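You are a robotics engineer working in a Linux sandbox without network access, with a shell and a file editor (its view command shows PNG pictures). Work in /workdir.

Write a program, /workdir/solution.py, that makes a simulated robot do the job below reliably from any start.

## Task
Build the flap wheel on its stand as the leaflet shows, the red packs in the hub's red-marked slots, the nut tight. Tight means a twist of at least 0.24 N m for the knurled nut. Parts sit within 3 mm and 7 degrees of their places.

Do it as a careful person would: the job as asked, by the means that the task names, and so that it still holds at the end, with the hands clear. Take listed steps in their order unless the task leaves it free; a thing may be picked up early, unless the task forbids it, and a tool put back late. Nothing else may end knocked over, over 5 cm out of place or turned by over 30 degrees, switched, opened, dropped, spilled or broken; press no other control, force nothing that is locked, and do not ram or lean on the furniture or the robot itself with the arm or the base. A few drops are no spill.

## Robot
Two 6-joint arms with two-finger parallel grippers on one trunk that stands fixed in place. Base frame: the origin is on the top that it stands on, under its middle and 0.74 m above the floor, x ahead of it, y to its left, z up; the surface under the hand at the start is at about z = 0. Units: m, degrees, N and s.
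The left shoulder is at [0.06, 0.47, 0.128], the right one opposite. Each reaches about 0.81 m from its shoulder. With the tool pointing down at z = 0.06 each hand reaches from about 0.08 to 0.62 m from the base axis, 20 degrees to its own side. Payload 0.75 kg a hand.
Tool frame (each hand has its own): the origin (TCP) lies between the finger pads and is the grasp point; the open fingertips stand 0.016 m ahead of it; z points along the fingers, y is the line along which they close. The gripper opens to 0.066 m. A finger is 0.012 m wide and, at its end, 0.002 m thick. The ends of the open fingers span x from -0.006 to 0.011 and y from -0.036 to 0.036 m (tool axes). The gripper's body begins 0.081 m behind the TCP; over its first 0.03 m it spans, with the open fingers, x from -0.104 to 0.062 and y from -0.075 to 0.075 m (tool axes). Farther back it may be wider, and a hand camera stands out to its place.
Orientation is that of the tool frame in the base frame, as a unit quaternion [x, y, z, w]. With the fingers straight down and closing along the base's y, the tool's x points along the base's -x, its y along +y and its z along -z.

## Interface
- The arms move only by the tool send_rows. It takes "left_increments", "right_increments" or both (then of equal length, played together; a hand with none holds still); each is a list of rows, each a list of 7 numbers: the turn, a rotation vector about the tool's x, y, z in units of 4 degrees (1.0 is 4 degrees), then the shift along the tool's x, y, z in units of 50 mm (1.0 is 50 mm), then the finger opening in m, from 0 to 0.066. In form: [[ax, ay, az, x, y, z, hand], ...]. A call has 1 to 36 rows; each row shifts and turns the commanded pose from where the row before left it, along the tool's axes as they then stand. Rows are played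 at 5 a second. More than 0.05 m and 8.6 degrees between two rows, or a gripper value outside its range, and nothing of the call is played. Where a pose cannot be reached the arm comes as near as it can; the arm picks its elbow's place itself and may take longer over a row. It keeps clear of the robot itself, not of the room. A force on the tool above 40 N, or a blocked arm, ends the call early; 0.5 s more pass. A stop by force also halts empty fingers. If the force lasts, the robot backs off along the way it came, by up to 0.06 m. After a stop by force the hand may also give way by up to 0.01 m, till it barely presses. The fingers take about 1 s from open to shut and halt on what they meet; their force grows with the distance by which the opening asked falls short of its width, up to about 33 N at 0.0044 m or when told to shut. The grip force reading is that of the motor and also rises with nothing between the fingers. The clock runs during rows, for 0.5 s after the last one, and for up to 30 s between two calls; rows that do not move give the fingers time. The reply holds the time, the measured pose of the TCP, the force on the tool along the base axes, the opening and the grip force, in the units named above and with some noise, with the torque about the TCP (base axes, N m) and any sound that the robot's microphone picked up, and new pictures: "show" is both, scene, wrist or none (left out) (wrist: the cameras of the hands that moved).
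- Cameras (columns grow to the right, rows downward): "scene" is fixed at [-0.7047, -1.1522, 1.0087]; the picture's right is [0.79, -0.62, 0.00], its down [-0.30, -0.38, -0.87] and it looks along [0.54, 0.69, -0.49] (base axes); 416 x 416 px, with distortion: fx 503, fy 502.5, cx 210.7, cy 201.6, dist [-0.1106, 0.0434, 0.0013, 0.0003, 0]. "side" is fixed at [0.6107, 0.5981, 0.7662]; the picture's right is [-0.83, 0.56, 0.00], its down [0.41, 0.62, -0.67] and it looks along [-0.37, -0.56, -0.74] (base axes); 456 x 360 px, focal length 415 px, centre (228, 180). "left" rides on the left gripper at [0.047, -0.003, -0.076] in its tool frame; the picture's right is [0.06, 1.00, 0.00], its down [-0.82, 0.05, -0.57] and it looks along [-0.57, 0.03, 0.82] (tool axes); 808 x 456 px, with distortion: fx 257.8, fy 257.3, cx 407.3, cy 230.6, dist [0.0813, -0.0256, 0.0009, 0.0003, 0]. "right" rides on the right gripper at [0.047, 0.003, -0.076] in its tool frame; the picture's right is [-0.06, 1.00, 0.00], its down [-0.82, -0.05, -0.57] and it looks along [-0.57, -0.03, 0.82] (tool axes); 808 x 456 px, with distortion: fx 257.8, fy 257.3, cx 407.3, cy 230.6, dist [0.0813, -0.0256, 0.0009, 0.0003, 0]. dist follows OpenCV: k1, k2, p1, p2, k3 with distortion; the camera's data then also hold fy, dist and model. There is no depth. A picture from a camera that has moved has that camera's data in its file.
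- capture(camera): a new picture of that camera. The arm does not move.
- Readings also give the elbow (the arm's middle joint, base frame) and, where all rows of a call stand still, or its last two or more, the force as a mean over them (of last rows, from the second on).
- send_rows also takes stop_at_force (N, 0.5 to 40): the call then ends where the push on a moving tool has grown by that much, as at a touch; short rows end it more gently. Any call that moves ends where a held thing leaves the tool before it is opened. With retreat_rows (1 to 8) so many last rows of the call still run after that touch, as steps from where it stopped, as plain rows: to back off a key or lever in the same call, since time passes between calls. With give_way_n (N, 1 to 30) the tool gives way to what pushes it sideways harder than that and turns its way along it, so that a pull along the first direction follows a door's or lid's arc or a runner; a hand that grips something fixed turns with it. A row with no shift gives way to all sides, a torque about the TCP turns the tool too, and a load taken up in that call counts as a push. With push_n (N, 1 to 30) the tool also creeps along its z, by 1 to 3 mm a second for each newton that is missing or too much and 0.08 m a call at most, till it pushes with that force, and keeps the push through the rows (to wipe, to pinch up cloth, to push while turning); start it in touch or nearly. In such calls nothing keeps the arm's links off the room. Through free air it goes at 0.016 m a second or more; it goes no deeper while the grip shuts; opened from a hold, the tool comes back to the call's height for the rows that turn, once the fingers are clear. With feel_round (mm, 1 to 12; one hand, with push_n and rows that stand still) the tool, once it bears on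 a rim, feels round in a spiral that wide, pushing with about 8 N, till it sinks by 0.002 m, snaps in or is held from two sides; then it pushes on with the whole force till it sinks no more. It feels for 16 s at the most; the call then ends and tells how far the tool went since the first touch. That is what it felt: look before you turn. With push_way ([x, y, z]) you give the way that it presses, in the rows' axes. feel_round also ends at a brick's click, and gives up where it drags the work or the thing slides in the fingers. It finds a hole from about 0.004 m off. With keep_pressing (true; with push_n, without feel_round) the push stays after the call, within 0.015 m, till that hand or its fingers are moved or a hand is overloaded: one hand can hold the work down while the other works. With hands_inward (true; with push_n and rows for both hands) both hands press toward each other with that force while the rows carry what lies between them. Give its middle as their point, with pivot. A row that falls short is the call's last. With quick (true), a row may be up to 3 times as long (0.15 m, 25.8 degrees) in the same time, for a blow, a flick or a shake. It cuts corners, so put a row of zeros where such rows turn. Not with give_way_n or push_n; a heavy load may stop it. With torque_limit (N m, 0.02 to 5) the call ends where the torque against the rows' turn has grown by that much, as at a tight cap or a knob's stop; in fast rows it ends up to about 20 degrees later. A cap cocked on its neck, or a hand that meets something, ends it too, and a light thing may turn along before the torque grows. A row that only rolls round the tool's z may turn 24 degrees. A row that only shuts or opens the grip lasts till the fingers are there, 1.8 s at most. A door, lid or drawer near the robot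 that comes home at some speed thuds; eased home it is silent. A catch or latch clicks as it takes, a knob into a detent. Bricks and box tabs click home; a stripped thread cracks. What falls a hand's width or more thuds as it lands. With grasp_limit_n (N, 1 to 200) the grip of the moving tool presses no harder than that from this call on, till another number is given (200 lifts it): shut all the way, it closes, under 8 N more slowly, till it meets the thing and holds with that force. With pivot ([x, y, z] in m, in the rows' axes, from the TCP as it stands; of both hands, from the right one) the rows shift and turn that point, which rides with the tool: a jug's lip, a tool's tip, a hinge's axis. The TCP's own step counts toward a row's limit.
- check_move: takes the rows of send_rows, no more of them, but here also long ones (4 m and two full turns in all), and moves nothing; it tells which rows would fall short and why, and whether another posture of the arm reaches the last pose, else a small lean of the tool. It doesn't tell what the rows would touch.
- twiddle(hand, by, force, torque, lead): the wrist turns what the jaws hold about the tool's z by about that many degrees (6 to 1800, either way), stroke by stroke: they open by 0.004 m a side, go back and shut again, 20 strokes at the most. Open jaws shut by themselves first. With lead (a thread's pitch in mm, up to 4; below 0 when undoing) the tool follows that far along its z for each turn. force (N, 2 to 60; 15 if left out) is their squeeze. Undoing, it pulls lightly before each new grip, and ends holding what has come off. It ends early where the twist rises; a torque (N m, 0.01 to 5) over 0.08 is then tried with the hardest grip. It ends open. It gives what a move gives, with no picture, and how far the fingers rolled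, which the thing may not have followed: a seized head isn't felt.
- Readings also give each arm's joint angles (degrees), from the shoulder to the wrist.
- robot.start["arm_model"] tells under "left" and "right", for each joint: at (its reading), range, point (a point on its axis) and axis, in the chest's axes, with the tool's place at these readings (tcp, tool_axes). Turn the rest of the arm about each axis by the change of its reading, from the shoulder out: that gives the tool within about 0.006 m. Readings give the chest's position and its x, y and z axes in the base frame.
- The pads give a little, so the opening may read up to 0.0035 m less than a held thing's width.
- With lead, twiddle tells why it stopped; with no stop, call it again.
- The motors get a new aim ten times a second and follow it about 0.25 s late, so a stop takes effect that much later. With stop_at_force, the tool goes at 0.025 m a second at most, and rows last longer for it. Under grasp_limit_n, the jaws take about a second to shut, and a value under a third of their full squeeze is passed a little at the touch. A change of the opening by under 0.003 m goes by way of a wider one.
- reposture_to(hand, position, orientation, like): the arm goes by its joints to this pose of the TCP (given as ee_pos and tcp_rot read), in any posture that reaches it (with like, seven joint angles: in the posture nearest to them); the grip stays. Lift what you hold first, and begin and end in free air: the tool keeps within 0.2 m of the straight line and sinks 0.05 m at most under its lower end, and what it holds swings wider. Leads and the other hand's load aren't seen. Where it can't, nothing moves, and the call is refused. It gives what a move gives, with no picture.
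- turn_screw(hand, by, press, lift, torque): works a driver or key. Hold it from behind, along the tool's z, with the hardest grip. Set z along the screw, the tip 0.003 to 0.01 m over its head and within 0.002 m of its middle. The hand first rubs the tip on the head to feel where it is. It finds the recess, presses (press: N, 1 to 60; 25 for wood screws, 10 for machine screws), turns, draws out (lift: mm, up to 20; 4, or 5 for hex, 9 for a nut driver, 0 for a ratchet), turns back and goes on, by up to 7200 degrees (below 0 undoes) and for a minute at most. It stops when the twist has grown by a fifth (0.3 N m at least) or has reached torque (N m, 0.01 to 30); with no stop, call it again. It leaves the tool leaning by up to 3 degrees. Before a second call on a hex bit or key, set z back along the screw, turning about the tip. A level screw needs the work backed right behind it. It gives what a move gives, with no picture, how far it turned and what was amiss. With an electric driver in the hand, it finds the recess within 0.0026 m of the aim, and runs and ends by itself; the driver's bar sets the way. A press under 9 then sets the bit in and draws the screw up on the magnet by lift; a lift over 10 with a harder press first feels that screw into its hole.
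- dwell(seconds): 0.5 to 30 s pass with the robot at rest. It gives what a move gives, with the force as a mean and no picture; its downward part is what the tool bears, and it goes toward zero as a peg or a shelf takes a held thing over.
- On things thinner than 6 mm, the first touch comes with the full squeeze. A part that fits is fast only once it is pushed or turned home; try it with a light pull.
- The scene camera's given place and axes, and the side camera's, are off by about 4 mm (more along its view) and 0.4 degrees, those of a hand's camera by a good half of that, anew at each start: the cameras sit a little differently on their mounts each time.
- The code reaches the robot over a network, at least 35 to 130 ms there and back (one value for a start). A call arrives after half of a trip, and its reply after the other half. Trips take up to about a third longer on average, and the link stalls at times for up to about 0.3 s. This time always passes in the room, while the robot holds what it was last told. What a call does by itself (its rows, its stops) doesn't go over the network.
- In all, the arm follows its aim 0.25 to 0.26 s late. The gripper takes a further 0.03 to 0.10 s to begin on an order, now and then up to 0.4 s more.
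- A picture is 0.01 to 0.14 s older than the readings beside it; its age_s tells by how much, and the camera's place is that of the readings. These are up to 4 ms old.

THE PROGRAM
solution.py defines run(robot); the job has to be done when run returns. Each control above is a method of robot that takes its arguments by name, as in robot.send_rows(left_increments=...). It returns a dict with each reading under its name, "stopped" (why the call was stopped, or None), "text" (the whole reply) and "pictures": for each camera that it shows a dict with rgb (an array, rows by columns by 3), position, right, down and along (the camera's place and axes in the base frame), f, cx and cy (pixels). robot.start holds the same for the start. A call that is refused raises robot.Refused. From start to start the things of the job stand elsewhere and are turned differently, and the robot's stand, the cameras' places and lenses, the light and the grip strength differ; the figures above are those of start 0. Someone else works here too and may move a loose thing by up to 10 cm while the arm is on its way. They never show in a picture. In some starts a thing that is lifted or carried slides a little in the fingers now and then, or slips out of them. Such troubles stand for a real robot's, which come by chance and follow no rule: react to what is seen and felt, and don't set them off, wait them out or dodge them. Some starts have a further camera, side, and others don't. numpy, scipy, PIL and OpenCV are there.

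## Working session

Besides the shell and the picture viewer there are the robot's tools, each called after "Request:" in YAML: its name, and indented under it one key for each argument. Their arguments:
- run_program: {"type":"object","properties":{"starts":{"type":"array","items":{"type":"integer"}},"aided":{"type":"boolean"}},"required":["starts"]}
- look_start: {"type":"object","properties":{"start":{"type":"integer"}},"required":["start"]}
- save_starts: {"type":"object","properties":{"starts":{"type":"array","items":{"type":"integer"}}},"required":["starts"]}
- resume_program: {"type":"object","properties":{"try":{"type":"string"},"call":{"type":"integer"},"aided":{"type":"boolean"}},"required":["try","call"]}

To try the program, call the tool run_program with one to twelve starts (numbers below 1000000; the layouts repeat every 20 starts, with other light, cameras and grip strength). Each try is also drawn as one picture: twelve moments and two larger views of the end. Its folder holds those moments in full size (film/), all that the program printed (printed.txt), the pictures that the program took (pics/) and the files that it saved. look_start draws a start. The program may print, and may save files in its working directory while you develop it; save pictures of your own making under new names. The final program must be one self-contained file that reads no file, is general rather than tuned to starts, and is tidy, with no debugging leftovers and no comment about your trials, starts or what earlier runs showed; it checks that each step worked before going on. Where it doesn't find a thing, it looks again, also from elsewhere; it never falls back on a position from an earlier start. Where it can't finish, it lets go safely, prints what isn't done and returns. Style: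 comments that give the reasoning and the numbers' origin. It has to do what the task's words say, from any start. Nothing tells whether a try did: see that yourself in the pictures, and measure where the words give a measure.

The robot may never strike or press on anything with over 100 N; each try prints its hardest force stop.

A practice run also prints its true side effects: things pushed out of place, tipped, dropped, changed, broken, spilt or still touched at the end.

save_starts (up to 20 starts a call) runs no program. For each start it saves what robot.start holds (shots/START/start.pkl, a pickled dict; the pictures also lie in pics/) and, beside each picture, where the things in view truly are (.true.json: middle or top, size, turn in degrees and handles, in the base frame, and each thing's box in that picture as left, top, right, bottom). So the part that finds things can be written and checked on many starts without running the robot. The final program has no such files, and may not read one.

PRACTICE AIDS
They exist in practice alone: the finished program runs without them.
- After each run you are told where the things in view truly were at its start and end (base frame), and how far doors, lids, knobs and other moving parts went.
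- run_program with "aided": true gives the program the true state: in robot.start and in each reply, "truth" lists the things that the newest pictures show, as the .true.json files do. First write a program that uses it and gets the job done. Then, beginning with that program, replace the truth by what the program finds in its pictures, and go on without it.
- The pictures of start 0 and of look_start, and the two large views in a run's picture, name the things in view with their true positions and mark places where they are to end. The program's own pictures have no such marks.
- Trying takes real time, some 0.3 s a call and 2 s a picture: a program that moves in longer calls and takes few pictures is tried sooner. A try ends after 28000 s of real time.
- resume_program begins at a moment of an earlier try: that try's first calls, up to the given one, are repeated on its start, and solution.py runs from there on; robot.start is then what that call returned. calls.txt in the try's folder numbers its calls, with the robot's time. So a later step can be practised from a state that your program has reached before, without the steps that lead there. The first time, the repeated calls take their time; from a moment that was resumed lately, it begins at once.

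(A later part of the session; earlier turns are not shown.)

```bash
cd /workdir; cat src/f_parts.py src/g_room.py src/h_see.py
```

```text
# ---------------------------------------------------------------- the parts
# Sizes are those of the parts' visible edges, measured in close pictures from several sides.
# Each frame has its origin in the middle of the underside.

STUD_TOP, SQUARE_TOP = 105 * MM, 72 * MM
PLATE_TOP = 10 * MM
HUB_HEIGHT, PACK_HEIGHT = 36 * MM, 35 * MM
PACK_RADIUS = 43.65 * MM  # a pack's middle from the spindle, with its root centred in the T-slot
SEAT = dict(flange=30 * MM, hub=38 * MM, red=38 * MM, green=38 * MM, cover=74 * MM, spacer=82 * MM, nut=90 * MM)
HEIGHT = dict(flange=8 * MM, hub=HUB_HEIGHT, red=PACK_HEIGHT, green=PACK_HEIGHT, cover=8 * MM, spacer=8 * MM,
              nut=17 * MM)
WIDTH = dict(flange=58 * MM, hub=55 * MM, red=12 * MM, green=12 * MM, cover=58 * MM, spacer=26 * MM, nut=34 * MM)
PACKS = ("red", "green")
STEPS = ["flange", "hub"] + ["red"] * 4 + ["green"] * 4 + ["cover", "spacer", "nut"]  # the leaflet's order


def stand_shape():
    s = Shape(3 * MM)
    s.prism(box(-49.8, 49.8, -74.75, 74.75) * MM, 0, 9.4 * MM, DARK)
    s.outline(box(-44.9, -32.6, -45.4, 45.4) * MM, 9.4 * MM, LIGHT, tag=1)  # the label
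    for x, y in box(-37.0, 37.0, -62.15, 62.15):
        s.prism(ring(4.97, 6, (x, y)) * MM, 9.4 * MM, 13.2 * MM, LIGHT, rims=(False, True), sides=False)
    s.prism(ring(19.65) * MM, 9.4 * MM, 29 * MM, smooth=True)
    s.prism(box(-6.5, 6.5, -6.5, 6.5) * MM, 29 * MM, 69.6 * MM)
    s.spacing = 2 * MM
    s.prism(ring(3.87, 24) * MM, 69.6 * MM, 102.5 * MM, smooth=True, rims=(False, False))
    s.prism(ring(3.0, 12) * MM, 102.5 * MM, 104.6 * MM, sides=False, rims=(False, True))
    return s.done()


def hub_shape():
    s = Shape(1.6 * MM)
    s.prism(ring(27.65, 64) * MM, 0, HUB_HEIGHT, smooth=True, skip=range(7, 64, 8))
    s.outline(box(-6.95, 6.95, -6.95, 6.95) * MM, HUB_HEIGHT)
    slot = np.array([(27.5, 2.2), (22.47, 2.2), (22.47, 4.55), (14.57, 4.55)]) * MM
    for k in range(8):
        s.outline(turned(np.vstack([slot, slot[::-1] * (1, -1)]), k * np.pi / 4), HUB_HEIGHT, closed=False)
    for k in range(4):
        s.outline(turned(box(8.55, 13.75, -3.95, 3.95) * MM, k * np.pi / 2), HUB_HEIGHT, RED, tag=1)
    return s.done()


def pack_shape(colour):
    """Along x: the root, its neck, the clamp, and the flaps."""
    s = Shape(1.5 * MM)
    s.prism(box(-28.15, -22.1, -3.7, 3.7) * MM, 0, PACK_HEIGHT, DARK, fine=(1, 3))
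    s.prism(box(-22.1, -13.9, -1.45, 1.45) * MM, 0, PACK_HEIGHT, DARK, skip=(1, 3), sides=False)
    s.prism(box(-13.9, -7.6, -4.85, 4.85) * MM, 0, PACK_HEIGHT, DARK, fine=(1, 3))
    s.spacing = 0.5 * MM
    s.outline(np.array([(-7.6, 4.4), (-7.6, -4.4)]) * MM, PACK_HEIGHT, colour, closed=False)
    s.spacing = 2.5 * MM
    s.prism(np.array([(-7.6, -4.6), (27.9, -7.45), (27.9, 7.45), (-7.6, 4.6)]) * MM, 0, PACK_HEIGHT, colour,
            skip=(3,), fine=(1,), tag=1)
    return s.done()


def disc_shape(radius, hole, height, cue=ANY):
    s = Shape(2 * MM)
    s.prism(ring(radius * MM), 0, height, cue, smooth=True)
    s.outline(ring(hole * MM, 24), height, tag=1)
    return s.done()


def finger_shape(opening):
    """The straight edges of both fingers, in the tool's frame: tip, inner back edge, outer front edge."""
    s = Shape(1.7 * MM)
    for side in (-1, 1):
        for a, b, inward in (((6.5, 0, 16), (0.3, 0, 16), (0, 1, -1)),
                             ((-2.4, 0.26, 13.3), (-17.5, 4.41, -28.2), (1, 1, 0)),
                             ((8.7, 3.5, 13.6), (15.8, 18.0, -21.2), (-1, -1, 0))):
            a, b = ((np.array(p) * MM + (0, opening / 2, 0)) * (1, side, 1) for p in (a, b))
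            s.edge(a, b, -UP, -UP, np.array(inward) * (1, side, 1), DARK)
    return s.done()


# Corners of the convex pieces that make up a finger's outline, in mm from the middle of its pad.
FINGER_PIECES = [[(8.3, 0, 16), (8.3, 2.6, 16), (-1.5, 0, 16), (-30, 7.8, -62), (20, 26, -42), (20, 5, -42)],
                 [(x, y, z) for x, z in ((15.5, -24), (21, -31), (27, -44), (29, -54), (0, -70), (-25, -70))
                  for y in (4.5, 27 if z > -60 else 40)]]

SHAPES = dict(stand=stand_shape(), hub=hub_shape(), red=pack_shape(RED), green=pack_shape(GREEN),
              flange=disc_shape(28.6, 10.9, 8 * MM), cover=disc_shape(28.65, 5.7, 8 * MM, BLUE),
              spacer=disc_shape(12.7, 4.4, 8 * MM, DARK), nut=disc_shape(15.9, 4.4, 17 * MM))


def finger_mask(view, mount, opening):
    mask = np.zeros(view.blocked.shape, np.uint8)
    for side in (-1, 1):
        for piece in FINGER_PIECES:
            P = apply(inv(mount), (np.array(piece) * MM + (0, opening / 2, 0)) * (1, side, 1))
            cv2.fillConvexPoly(mask, cv2.convexHull(np.rint(view.project(P)).astype(np.int32)), 1)
    return cv2.dilate(mask, np.ones((7, 7), np.uint8)) > 0


def find_mount(view, told, opening):
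    """The camera's true place on the hand, from the fingers in its picture. The told one is some mm off."""
    shape, T = finger_shape(opening), inv(told)
    shifts = lattice((9 * MM, 1.5 * MM), (9 * MM, 1.5 * MM), (18 * MM, 2 * MM))
    best = shifts[scan(Edges(view, shape, T), T, shifts, 2.5).argmax()]
    fit = Fit(lambda x: [(view, shape, inv(nudge(x)) @ T)], [0.2 * DEG] * 3 + [2 * MM, 2 * MM, 4 * MM],
              (8, 5, 3, 2, 1.5), np.r_[0, 0, 0, -best])
    return inv(fit.poses[0]), fit.quality[0]


# ---------------------------------------------------------------- the room

def leaflet_shape():
    """An A3 sheet that leans back; the origin is under the middle of its lower edge."""
    s = Shape(10 * MM)
    half, run, rise = 211 * MM, 143 * MM, 266 * MM
    face = unit([-rise, 0, run])
    corners = np.array([(0, half, 0), (0, -half, 0), (run, -half, rise), (run, half, rise)])
    for a, b in zip(corners, np.roll(corners, -1, 0)):
        s.edge(a, b, face, face, corners.mean(0) - (a + b) / 2, LIGHT)
    s.solid(box(0, run + 50 * MM, -half, half), 0, rise)
    A, b = s.solids.pop()
    s.solids.append((np.vstack([A, face]), np.r_[b, 0]))
    return s.done()


def block_shape(*prisms):
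    s = Shape(20 * MM)
    for outline, top in prisms:
        s.prism(outline, 0, top)
    return s.done()


SHAPES.update(leaflet=leaflet_shape(),
              mast=block_shape((ring(0.047, 16), 0.07), (ring(0.036, 16), 0.14), (box(-0.2, 0.02, -0.02, 0.02), 0.6)),
              foot=block_shape((ring(0.105, 8), 0.025), (ring(0.07, 8), 0.16)))
# What is kept clear round a thing, for the doubt about its place; 1.5 mm for anything else.
MARGIN = dict(leaflet=8 * MM, bin=10 * MM, mast=4 * MM, foot=4 * MM)


def skin(low, high, step):
    """Points all over a tapering block; its ends are given as (x0, x1, y0, y1, z) in mm."""
    low, high = np.array(low, float), np.array(high, float)
    size = np.maximum(low, high)[[1, 3]] - np.minimum(low, high)[[0, 2]]
    lines = [np.linspace(0, 1, int(length / step) + 2) for length in (*size, abs(high[4] - low[4]))]
    u = np.stack(np.meshgrid(*lines), -1).reshape(-1, 3)
    u = u[((u == 0) | (u == 1)).any(1)]
    x0, x1, y0, y1, z = (low + u[:, 2:] * (high - low)).T
    return np.c_[x0 + u[:, 0] * (x1 - x0), y0 + u[:, 1] * (y1 - y0), z] * MM


# The hand in the tool's frame. Fingers: y counts outward from the pad. Body: rail, camera, bracket, wrist.
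FINGER = np.vstack([skin((-2, 9, 0, 3, 16), (-17, 17, 0, 19, -24), 4),
                    skin((-17, 18, 0, 20, -25), (-33, 33, 0, 32, -72), 9)])
BODY = np.vstack([skin((-35, 35, -77, 77, -75), (-35, 35, -77, 77, -115), 12),
                  skin((0, 64, -15, 15, -66), (0, 64, -15, 15, -100), 8),
                  skin((-106, 0, -26, 26, -81), (-106, 0, -26, 26, -160), 13),
                  skin((-42, 42, -42, 42, -115), (-42, 42, -42, 42, -240), 20)])
BODY_MARGIN = 4 * MM  # on top of a thing's: a degree's lean moves the hand's body by 2 to 4 mm
TIP = 16 * MM  # the fingertips ahead of the TCP


def fingers(opening):
    one = FINGER + (0, opening / 2, 0)
    return np.vstack([one, one * (1, -1, 1)])


class Thing:
    def __init__(self, kind, T, shape=None):
        self.kind, self.T, self.shape = kind, T, shape or SHAPES[kind]


def clearance(P, things, enough=30 * MM):
    """The room between some points of the base frame and the nearest of the things."""
    for thing in things:
        there = apply(inv(thing.T), P)
        margin = MARGIN.get(thing.kind, 1.5 * MM)
        near = (np.hypot(*there[:, :2].T) < thing.shape.radius + margin + enough) \
            & (there[:, 2] < thing.shape.height + margin + enough)
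        if near.any():
            enough = min(enough, thing.shape.distance(there[near]) - margin)
    return enough


def hand_clearance(T, opening, things):
    body = apply(T, BODY)
    return min(clearance(apply(T, fingers(opening)), things), clearance(body, things) - BODY_MARGIN,
               body[:, 2].min() - 2 * BODY_MARGIN)


# ---------------------------------------------------------------- finding things

CELL = 3 * MM
# The bench top within the arms' reach, as a map whose first index runs along x.
MAP = lattice((0.39, CELL), (0.66, CELL)).reshape(261, 441, 2) + (0.33, 0)
PAINT = dict(red=RED, green=GREEN, cover=BLUE)  # all else is grey, from black to white


def table_tint(views):
    """The middle one of the tints that one camera sees on the bench."""
    tints = []
    for view in views:
        uv, seen = view.pixels(lattice((0.18, 0.01), (0.3, 0.01), None) + (0.27, 0, 0))
        px = np.rint(uv[seen]).astype(int)
        tints.append(np.array(view.tint())[:, px[:, 1], px[:, 0]])
    return np.median(np.hstack(tints), 1)


def paint_map(views, paints, z, region=(slice(None),)):
    """For each cell, the share of the views in which a point at height z has one of these colours."""
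    P = np.dstack([MAP[region], np.full(MAP[region].shape[:2], z)]).astype(np.float32)
    hits, seen = np.sum([view.shows(P, paints) for view in views], 0)
    return (hits / (seen + 0.2)).astype(np.float32)


def spots(share, outline, rim, yaws, count, origin=None):
    """The places and headings at which an outline is best filled, and a rim round it is not."""
    half = int((np.linalg.norm(outline, axis=1).max() + rim) / CELL) + 1
    cells = lattice((half, 1), (half, 1)).reshape(2 * half + 1, -1, 2) * CELL
    out = unit(np.roll(outline, -1, 0) - outline) @ [[0, -1], [1, 0]]
    scores = []
    for yaw in yaws:
        beyond = (turned(cells, -yaw) @ out.T - (out * outline).sum(1)).max(2)
        inner, outer = beyond < 0, (beyond > 0) & (beyond < rim)
        scores.append(cv2.filter2D(share, -1, inner / inner.sum() - outer / outer.sum(), borderType=0))
    best, which = np.max(scores, 0), np.argmax(scores, 0)
    found = []
    for _ in range(count):
        i, j = np.unravel_index(best.argmax(), best.shape)
        found.append((best[i, j], shift(*MAP[i, j], 0) @ spin(yaws[which[i, j]])))
        best[np.linalg.norm(MAP - MAP[i, j], axis=2) < 25 * MM] = -1
    return found


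def covered(things, margin):
    """The cells of the map on which these things stand."""
    mask = np.zeros(MAP.shape[:2], np.uint8)
    for thing in things:
        cells = (apply(thing.T, thing.shape.P)[:, :2] - MAP[0, 0]) / CELL
        cv2.fillConvexPoly(mask, cv2.convexHull(np.rint(cells[:, ::-1]).astype(np.int32)), 1)
    return cv2.distanceTransform(1 - mask, cv2.DIST_L2, 3) * CELL <= margin


def in_sight(views, shape, T, others=(), most=4):
    """The views that show a thing best: nearly whole, and from near."""
    worth = []
    for view in views:
        seen = view.back @ T
        points = len(Edges(view, shape, seen, [(thing.shape, view.back @ thing.T) for thing in others]))
        share = view.pixels(apply(T, shape.P))[1].mean()
        worth.append(points * share ** 2 / np.linalg.norm(seen[:3, 3]) if share > 0.4 and points > 12 else 0)
    return [views[i] for i in np.argsort(worth)[::-1][:most] if worth[i] > 0.25 * max(worth)]


def lock_on_stand(view, T, wide):
    """The stand's fit to one view; wide, while the arm's pose is still some degrees in doubt."""
    shape = SHAPES["stand"]
    if wide:
        starts = []
        for flip in (0, np.pi):
            near, = seek([view], shape, T @ spin(flip), lattice(None, None, (12 * DEG, 6 * DEG)),
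                         lattice((44 * MM, 4 * MM), (44 * MM, 4 * MM), (10 * MM, 10 * MM)), 3)
            starts += seek([view], shape, near, lattice((4 * DEG, 4 * DEG), (4 * DEG, 4 * DEG), (3 * DEG, 3 * DEG)),
                           lattice((9 * MM, 3 * MM), (9 * MM, 3 * MM), (12 * MM, 6 * MM)), 2, keep=2)
    else:
        starts = seek([view], shape, T, lattice(None, None, None), lattice((12 * MM, 2 * MM), (12 * MM, 2 * MM), None), 2)
    fits = [fit_pose([view], shape, start, [3 * DEG] * 3 + [10 * MM] * 3, (), (6, 4, 3, 2, 1.5)) for start in starts]
    return max(fits, key=lambda fit: fit.overall)


class Sighting:
    """A thing's pose as one camera saw it, with weights for the six numbers of a miss."""

    def __init__(self, view, thing, fit):
        self.view, self.thing, self.seen = view, thing, fit.poses[0]
        self.used = slice(6 - len(fit.cov), 6)
        # No fit is trusted beyond the lens data and the camera's mount: 0.15 degrees, 0.5 mm.
        floor = np.diag(np.repeat([0.15 * DEG, 0.5 * MM], 3)[self.used] ** 2)
        self.weights = np.linalg.inv(np.linalg.cholesky(fit.cov + floor))


# How far an arm may be off. The hand is told to lie some mm out of place but some degrees askew, so the
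# wrist's joints get most. After the six joints: the foot's tilt and shift, and the camera's turn on the hand.
SPREAD = np.r_[np.array([0.8, 0.5, 0.5, 2.5, 2.5, 2.5, 0.4, 0.4, 0.0]) * DEG, [3 * MM] * 3, [0.2 * DEG] * 3]


def calibrate(arms, views, sightings):
    """Finds the arms' errors, and the things' places on the table, that bear out all sightings."""
    things = list(dict.fromkeys(s.thing for s in sightings))
    starts = [level(thing.T) for thing in things]
    views = list(dict.fromkeys(s.view for s in sightings)), views

    def take(x, some):
        for arm, errors in zip(arms, x[:30].reshape(2, 15)):
            arm.errors, scaled = errors, errors * SPREAD
            foot = shift(*arm.chain.shoulder[:2], 0)
            arm.offsets, arm.base = scaled[:6], foot @ nudge(scaled[6:12]) @ inv(foot)
            arm.mount = pose(turn(scaled[12:])) @ arm.first_mount  # about the TCP, which the fingers have fixed
        for thing, start, (dx, dy, yaw) in zip(things, starts, x[30:].reshape(-1, 3)):
            thing.T = start @ shift(dx * 0.01, dy * 0.01, 0) @ spin(yaw * 2 * DEG)
        for view in some:
            view.update()

    def misses(x):
        take(x, views[0])
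        return np.concatenate([s.weights @ gap(s.seen, s.view.back @ s.thing.T)[s.used] for s in sightings]
                              + [x[:30], x[30:] / 10])

    x = np.r_[arms[0].errors, arms[1].errors, np.zeros(3 * len(things))]
    result = least_squares(misses, x, loss="soft_l1", f_scale=2, max_nfev=8)
    take(result.x, views[1])
    return np.sqrt(np.mean(result.fun ** 2))


def find_stand(arms, views, robot_parts):
    """Finds the stand and, by its sight from all sides, the joints' offsets."""
    share = paint_map(views, [GREY], PLATE_TOP) * ~covered(robot_parts, 30 * MM)
    for _, T in spots(share, box(-50, 50, -75, 75) * MM, 25 * MM, np.arange(-90, 90, 6) * DEG, 6):
        stand, sightings = Thing("stand", T), []
        for view in in_sight(views, stand.shape, T, most=len(views)):
            known = any(s.view.arm is view.arm for s in sightings)
            fit = lock_on_stand(view, stand.T, not known)
            if known and fit.overall < 0.6:
                fit = lock_on_stand(view, stand.T, True)
            if fit.overall > 0.6 and len(fit.edges[0]) > 120:  # true fits reach 0.7 to 0.9, false ones 0.45
                stand.T = stand.T if sightings else fit.T
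                sightings.append(Sighting(view, stand, fit))
                calibrate(arms, views, sightings)
        if all(sum(s.view.arm is arm for s in sightings) >= 2 for arm in arms):
            return stand, sightings
    return None, []


def find_leaflet(views, robot_parts):
    # Where the leaflet stands, no view sees the table.
    hidden = np.clip(1 - 3 * paint_map(views, [TABLE], 0), 0, 1) * paint_map(views, [GREY], 10 * MM)
    hidden *= ~covered(robot_parts, 30 * MM)
    shape, fits = SHAPES["leaflet"], []
    for _, T in spots(hidden, box(0, 0.1, -0.211, 0.211), 30 * MM, np.arange(-45, 46, 3) * DEG, 3):
        T, = seek(views, shape, T, lattice(None, None, (2 * DEG, 2 * DEG)),
                  lattice((20 * MM, 4 * MM), (30 * MM, 5 * MM), None), 3)
        fits.append(fit_pose(views, shape, T, [0, 0, 2 * DEG, 10 * MM, 10 * MM, 0], (), (8, 5, 3)))
    fit = max(fits, key=lambda fit: fit.overall)
    return Thing("leaflet", fit.T), fit.overall


def find_bins(views):
    """The yellow bin, as a block of its height on what is yellow both low down and higher up."""
    yellow = np.minimum(paint_map(views, [YELLOW], 10 * MM), paint_map(views, [YELLOW], 70 * MM)) > 0.4
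    yellow = cv2.morphologyEx(yellow.astype(np.uint8), cv2.MORPH_OPEN, np.ones((5, 5), np.uint8))
    count, labels = cv2.connectedComponents(cv2.dilate(yellow, np.ones((25, 25), np.uint8)))
    bins = []
    for k in range(1, count):
        points = MAP[(labels == k) & (yellow > 0)].astype(np.float32)
        middle, size, angle = cv2.minAreaRect(points)
        shape = block_shape((box(-1, 1, -1, 1) * size / 2, 0.13))
        bins.append(Thing("bin", shift(*middle, 0) @ spin(angle * DEG), shape))
    return bins


def paint_share(views, kind, T):
    """How much of a part's top face shows in its colour."""
    if kind in PACKS:
        P = lattice((15 * MM, 5 * MM), (3 * MM, 3 * MM), None) + (10 * MM, 0, PACK_HEIGHT - 2 * MM)
    else:
        P = np.c_[ring(SHAPES[kind].radius * 0.72, 16), np.full(16, HEIGHT[kind])]
    hits, seen = np.sum([view.shows(apply(T, P), [PAINT.get(kind, GREY)]) for view in views], (0, 2))
    return hits / max(seen, 1)


def lock_on_part(views, kind, T, others, doubt, turns=None):
    """The fit of a part that stands on the table within `doubt` of T."""
    shape = SHAPES[kind]
    if turns is None:
        turns = np.arange(0, 360, 15) if kind in PACKS else np.arange(0, 90, 9) if kind == "hub" else [0]
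    step = max(doubt / 6, 1.5 * MM)
    starts = seek(views, shape, T, np.outer(turns, UP * DEG), lattice((doubt, step), (doubt, step), None), 2, keep=2)
    sigma = [0, 0, 8 * DEG * (len(turns) > 1), 4 * MM, 4 * MM, 0]
    return max((fit_pose(views, shape, start, sigma, others, (4, 3, 2)) for start in starts), key=lambda f: f.overall)


def find_parts(views, wanted, others):
    """Looks for parts of the wanted kinds; the others are things that are known already."""
    taken, found = covered(others, 0), []
    for kind in dict.fromkeys(wanted):
        outline = box(-18, 18, -6, 6) * MM if kind in PACKS else ring(SHAPES[kind].radius, 16)
        share = paint_map(views, [PAINT.get(kind, GREY)], HEIGHT[kind] * (0.9 if kind in PACKS else 1)) * ~taken
        yaws = np.arange(0, 180, 30) * DEG if kind in PACKS else [0]
        for score, T in spots(share, outline, 9 * MM, yaws, wanted.count(kind) + 4):
            near = [thing for thing in others if apart(thing.T, T) < thing.shape.radius + 0.15]
            best = in_sight(views, SHAPES[kind], T, near, 3)
            if score > 0.15 and best:
                fit = lock_on_part(best, kind, T, near, 18 * MM if kind in PACKS else 9 * MM)
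                found.append((fit.overall * np.sqrt(score * paint_share(best, kind, fit.T)), Thing(kind, fit.T)))
    parts, wanted = [], list(wanted)
    for worth, part in sorted(found, key=lambda pair: -pair[0]):
        core = apply(part.T, (part.shape.P + UP * part.shape.height / 2) / 2)
        if part.kind in wanted and worth > 0.24 and clearance(core, parts + others) > -2 * MM:
            parts.append(part)
            wanted.remove(part.kind)
    return parts


def sight_parts(views, parts, others):
    """Each part's place in each view that shows it well, for the calibration."""
    sightings = []
    for part in parts:
        near = [thing for thing in others + parts
                if thing is not part and apart(thing.T, part.T) < thing.shape.radius + 0.1]
        for view in in_sight(views, part.shape, part.T, near, 6):
            T, = seek([view], part.shape, part.T, [UP * 0], lattice((9 * MM, 1.5 * MM), (9 * MM, 1.5 * MM), None))
            fit = fit_pose([view], part.shape, T, [0, 0, 0, 5 * MM, 5 * MM, 5 * MM], near, (3, 2, 1.5))
            if fit.overall > 0.5:
                sightings.append(Sighting(view, part, fit))
    return sightings
```

```bash
cd /workdir; cat src/i_plan.py src/j_job.py
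```

```text
# ---------------------------------------------------------------- planning holds and ways

HOVER = 45 * MM  # over a hold on the table; the fingertips then clear the tallest part by 10 mm
LOOSEN = 6 * MM  # by so much the jaws open to let go
# Where the middle of the fingertips goes. Packs are held by the flaps, so far out that the fingers
# fit between two neighbours; flat parts as low as is safe.
TIP_AT = dict(red=(5, 0, 14), green=(5, 0, 14), hub=(0, 0, 13), flange=(0, 0, 1.3), cover=(0, 0, 1.3),
              spacer=(0, 0, 1.3), nut=(0, 0, 2.5))


def raised(T, height):
    return shift(0, 0, height) @ T


def holds(kind, fitting):
    """Ways to hold a part, as (cost, the tool's pose in the part's frame).

    To fit a pack, the camera must be on the side of its root; to fit a round part, the tool must be upright.
    """
    pack = kind in PACKS
    pitches = (-4, 4, -12, 12, 20) if pack else (0,)
    if not fitting:
        pitches = (0, 10, -10, 20, -20, 30, -30)
    yaws = (22.5, 67.5) if kind == "hub" else (0, 180) if pack and not fitting else (0,)
    # The tips' middle is 3 mm off the tool's axis; the nut has to be on that axis to be turned.
    middle = shift(0 if kind == "nut" and fitting else -3 * MM, 0, -TIP)
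    return [(abs(pitch - pitches[0]) / 10,
             hand_down((np.array(TIP_AT[kind]) + UP * 5 * abs(np.sin(pitch * DEG))) * MM, yaw * DEG, pitch * DEG) @ middle)
            for pitch in pitches for yaw in yaws]


def alike(kind, T):
    """The poses in which a part looks just as it does at T."""
    count = 1 if kind in PACKS else 4 if kind == "hub" else 24
    return [T @ spin(k * 2 * np.pi / count) for k in range(count)]


def openings(kind):
    return [min(WIDTH[kind] + room, OPEN) for room in (18 * MM, 10 * MM)]


def rate(arm, tool, rise, opening, things):
    """The cost of coming straight down on a pose, or None if that cannot be done."""
    if not arm.reaches(np.array([tool, raised(tool, rise)])).all() or arm.refuses(tool):
        return None
    room = np.inf
    for height in np.linspace(0, rise, 4):
        room = min(room, hand_clearance(raised(tool, height), opening, things))
        if room < 0:
            return None
    spare = arm.spare(raised(tool, rise))
    return 2 * np.exp(-room / (6 * MM)) + 2 * np.exp(-spare / (20 * MM)) + abs(arm.joints(tool)[5]) / 6


def best_way(arm, poses, hold, rise, widths, things):
    """The cheapest (cost, part's pose, opening) among some poses of a part, for one way to hold it."""
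    found = []
    for n, opening in enumerate(widths):
        for T in poses:
            cost = rate(arm, T @ hold, rise, opening, things)
            if cost is not None:
                found.append((cost + n, T, opening))
        if found:
            return min(found, key=lambda way: way[0])
    return None


def route(arm, goal, things):
    """Postures that lead to a pose: up, across with all joints turning evenly, and down. The lowest clear one."""
    def lifted(T, z):
        """Straight up from T; nearer to the shoulder, where that would be out of reach."""
        T = raised(T, max(z - T[2, 3], 0))
        inward = unit((arm.chain.shoulder - T[:3, 3]) * (1, 1, 0))
        while arm.spare(T) < 5 * MM:
            T = shift(*inward * 5 * MM) @ T
        return T

    def room(q, above_parts):
        T = arm.tool(q)
        P = np.vstack([fingers(max(arm.width, arm.grip))] + ([apply(arm.held.T, arm.held.shape.P)] if arm.held else []))
        P, body = apply(T, P), apply(T, BODY)
        # A part may have been moved to where it is not known to be, so the way across clears the tallest.
        floor = P[:, 2].min() - HUB_HEIGHT + 6 * MM if above_parts else np.inf
        return min(clearance(P, things), clearance(body, things) - BODY_MARGIN, floor)

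    start, tried = arm.T, []
    ends = min(room(arm.q, False), room(arm.solve(goal), False))
    low = min(start[2, 3], goal[2, 3])
    for via in (False, True):
        for z in [low] + [z for z in (0.10, 0.13, 0.16, 0.19, 0.23, 0.28) if z > low + 0.01]:
            a, b = lifted(start, z), lifted(goal, z)
            up, down = arm.straight(a), arm.straight(goal, b)
            stops = [up[-1], arm.solve(b)]
            if via:
                middle = arm.solve(hand_down((0.27, 0.25 * arm.side, max(z, 0.16))))
                stops.insert(1, np.r_[middle[:5], np.mean(stops, 0)[5]])
            across = [q for p, r in zip(stops, stops[1:]) for q in arm.swing(r, p)]
            # Near its ends the way need not be freer than they are.
            worst = min([room(q, True) - 12 * MM for q in across[::2]]
                        + [room(q, False) - min(ends - 1 * MM, 3 * MM) for q in (up + down)[::2]])
            if worst > 0:
                return up + across + down
            tried.append((worst, up + across + down))
    return max(tried, key=lambda pair: pair[0])[1]


# ---------------------------------------------------------------- the job

class Trouble(Exception):
    """A step went wrong in a way that a fresh look and another try may mend."""


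# Where the left hand takes its first pictures: the TCP's place, yaw and pitch. The right one mirrors them.
# Between them they show the bench from the robot to the leaflet, and the stand's usual area from all sides.
SURVEY = [((0.27, 0.24, 0.24), 0, 33), ((0.31, 0.22, 0.24), 0, 5), ((0.34, 0.26, 0.24), 10, -22),
          ((0.27, 0.16, 0.20), -70, 0), ((0.24, 0.13, 0.21), -150, 12), ((0.22, 0.12, 0.19), 20, 10),
          ((0.27, 0.34, 0.22), 45, 8)]
PARK = (0.25, 0.40, 0.24)
# The heights at which a part's underside meets a narrow place: the stud's top, the square's, or the hub's.
MOUTHS = dict(flange=(STUD_TOP, SQUARE_TOP), hub=(STUD_TOP, SQUARE_TOP), red=(SEAT["cover"],), green=(SEAT["cover"],),
              cover=(STUD_TOP,), spacer=(STUD_TOP,), nut=(STUD_TOP,))
# How far a held part may have moved in the tool's frame: if it has kept still, and if it has slid.
STILL = np.array([0.3 * DEG, 0.5 * DEG, 0.5 * DEG, 0.7 * MM, 0.3 * MM, 0.7 * MM])
SLID = np.array([1 * DEG, 4 * DEG, 3 * DEG, 2 * MM, 0.7 * MM, 2 * MM])
FINE = (0.8 * DEG, 0.5 * MM, 1.5 * MM)  # over a mouth, whose chamfers catch a miss of about 1.5 mm


class Job:
    def __init__(self, robot):
        self.robot = robot
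        self.arms = [Arm(robot, hand) for hand in HANDS]
        self.fixtures = [Thing("mast", np.eye(4))] \
            + [Thing("foot", shift(*arm.chain.shoulder[:2], 0)) for arm in self.arms]
        self.stand, self.loose, self.built = None, [], []

    def things(self, without=None):
        every = self.fixtures + ([self.stand] if self.stand else []) + self.loose + self.built
        return [thing for thing in every if thing is not without]

    # ------------------------------------------------------------ moving and looking

    def look(self, arm):
        pictures = arm.reply.get("pictures") or {}
        if arm.hand not in pictures:
            pictures = self.robot.capture(camera=arm.hand)["pictures"]
        view = View(arm, pictures[arm.hand])
        view.blocked = finger_mask(view, arm.mount, arm.width)
        return view

    def go(self, arm, path, **options):
        if not arm.follow(path, **options):
            raise Trouble(arm.reply["stopped"] or "a pose was out of reach")

    def park(self, arm):
        goal = hand_down(np.multiply(PARK, (1, arm.side, 1)))
        if np.linalg.norm(gap(arm.T, goal)[3:]) > 30 * MM:
            self.go(arm, route(arm, goal, self.things()))

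    def travel(self, arm, goal, **options):
        """Takes a hand through free air to a pose, with the other one out of the way."""
        self.park(self.arms[arm is self.arms[0]])
        self.go(arm, route(arm, goal, self.things()), **options)

    # ------------------------------------------------------------ the first look round

    def survey(self):
        views = []
        for arm in self.arms:
            view = View(arm, self.robot.start["pictures"][arm.hand])
            arm.mount = arm.first_mount = find_mount(view, arm.mount, arm.width)[0]
            views.append(self.look(arm))
        for arm in self.arms:
            self.go(arm, arm.swing(arm.solve(hand_down(np.multiply(PARK, (1, arm.side, 1))))))
        for arm in self.arms:
            for position, yaw, pitch in SURVEY:
                goal = hand_down(np.multiply(position, (1, arm.side, 1)), yaw * arm.side * DEG, pitch * DEG)
                self.go(arm, arm.swing(arm.solve(goal)), look=True)
                views.append(self.look(arm))
            self.park(arm)
            arm.table_tint = table_tint([view for view in views if view.arm is arm])
        self.stand, sightings = find_stand(self.arms, views, self.fixtures)
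        self.fixtures += [find_leaflet(views, self.fixtures)[0]] + find_bins(views)
        self.loose = find_parts(views, STEPS, self.things())
        calibrate(self.arms, views, sightings + sight_parts(views, self.loose, self.fixtures + [self.stand]))

    # ------------------------------------------------------------ choosing

    def seats(self, kind):
        """The poses in which the next part of this kind may end."""
        if kind not in PACKS:
            return alike(kind, raised(self.stand.T, SEAT[kind]))
        hub = next(thing for thing in self.built if thing.kind == "hub")
        first = 0 if kind == "red" else 45  # the hub's marks lie on its axes
        slots = [hub.T @ spin((first + 90 * k) * DEG) @ shift(PACK_RADIUS, 0, 0) for k in range(4)]
        return [T for T in slots if all(apart(T, thing.T) > 15 * MM for thing in self.built)]

    def ways_to_fit(self, kind):
        """For each arm and hold with which a part can be fitted: (cost, arm, hold, seat)."""
        rise = MOUTHS[kind][0] - SEAT[kind] + 6 * MM
        ways = []
        for arm in self.arms:
            for cost, hold in holds(kind, True):
                way = best_way(arm, self.seats(kind), raised(hold, 2 * MM), rise, [WIDTH[kind] + LOOSEN], self.things())
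                if way:
                    ways.append((cost + way[0], arm, hold, way[1]))
        return sorted(ways, key=lambda way: way[0])

    def way_to_pick(self, arm, part, hold, T=None):
        poses = alike(part.kind, part.T if T is None else T)
        return best_way(arm, poses, hold, HOVER, openings(part.kind), self.things(part))

    def plan(self, kind):
        """The next move for a part of this kind: (arm, part, hold, pick, where to, whether that is its seat)."""
        fits = self.ways_to_fit(kind)
        parts = [part for part in self.loose if part.kind == kind]
        plans = []
        for part in parts:
            for cost, arm, hold, seat in fits:
                pick = self.way_to_pick(arm, part, hold)
                if pick:
                    plans.append((cost + pick[0], (arm, part, hold, pick, seat, True)))
        plans = plans or [plan for part in parts for plan in self.relays(part, fits)]
        return min(plans, key=lambda plan: plan[0])[1] if plans else None

    def relays(self, part, fits):
        """Ways to move a part to a place on the table from which it can be taken to its seat."""
        kind, things = part.kind, self.things(part)
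        picks = [(cost + pick[0], arm, hold, pick) for arm in self.arms for cost, hold in holds(kind, False)
                 for pick in [self.way_to_pick(arm, part, hold)] if pick]
        picks.sort(key=lambda way: way[0])
        free = cv2.distanceTransform((~covered(things, 0)).astype(np.uint8), cv2.DIST_L2, 3) * CELL
        cells = (free > part.shape.radius + 12 * MM) & (np.abs(MAP - (0.28, 0)) < (0.18, 0.36)).all(2)
        cells &= (np.indices(cells.shape) % 5 == 0).all(0)
        turns = np.arange(0, 360, 30 if kind in PACKS else 360) * DEG
        spots = np.array([shift(*xy, 0) @ spin(yaw) for xy in MAP[cells] for yaw in turns])
        base_cost = np.repeat(3 * np.exp(-(free[cells] - part.shape.radius) / (20 * MM)), len(turns))

        def ease(ways):
            """For each spot, the least cost at which one of these ways of holding reaches it."""
            least = np.full(len(spots), np.inf)
            for cost, arm, hold, _ in ways:
                for like in alike(kind, np.eye(4))[::1 if kind in PACKS + ("hub",) else 3]:
                    tools = raised(spots @ like @ hold, HOVER)
                    here = cost + 2 * np.exp(-arm.spare(tools) / (20 * MM))
                    least = np.minimum(least, np.where(arm.reaches(tools), here, np.inf))
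            return least

        costs, plans = base_cost + ease(picks) + ease(fits), []
        for n in np.argsort(costs)[:120]:
            if np.isinf(costs[n]) or len(plans) >= 4:
                break
            onward = next((cost + way[0] for cost, arm, hold, _ in fits
                           for way in [self.way_to_pick(arm, part, hold, spots[n])] if way), None)
            for cost, arm, hold, pick in picks if onward is not None else ():
                put = best_way(arm, alike(kind, spots[n]), hold, HOVER, [WIDTH[kind] + LOOSEN], things)
                if put:
                    plans.append((base_cost[n] + onward + cost + put[0], (arm, part, hold, pick, put[1], False)))
                    break
        return plans
```

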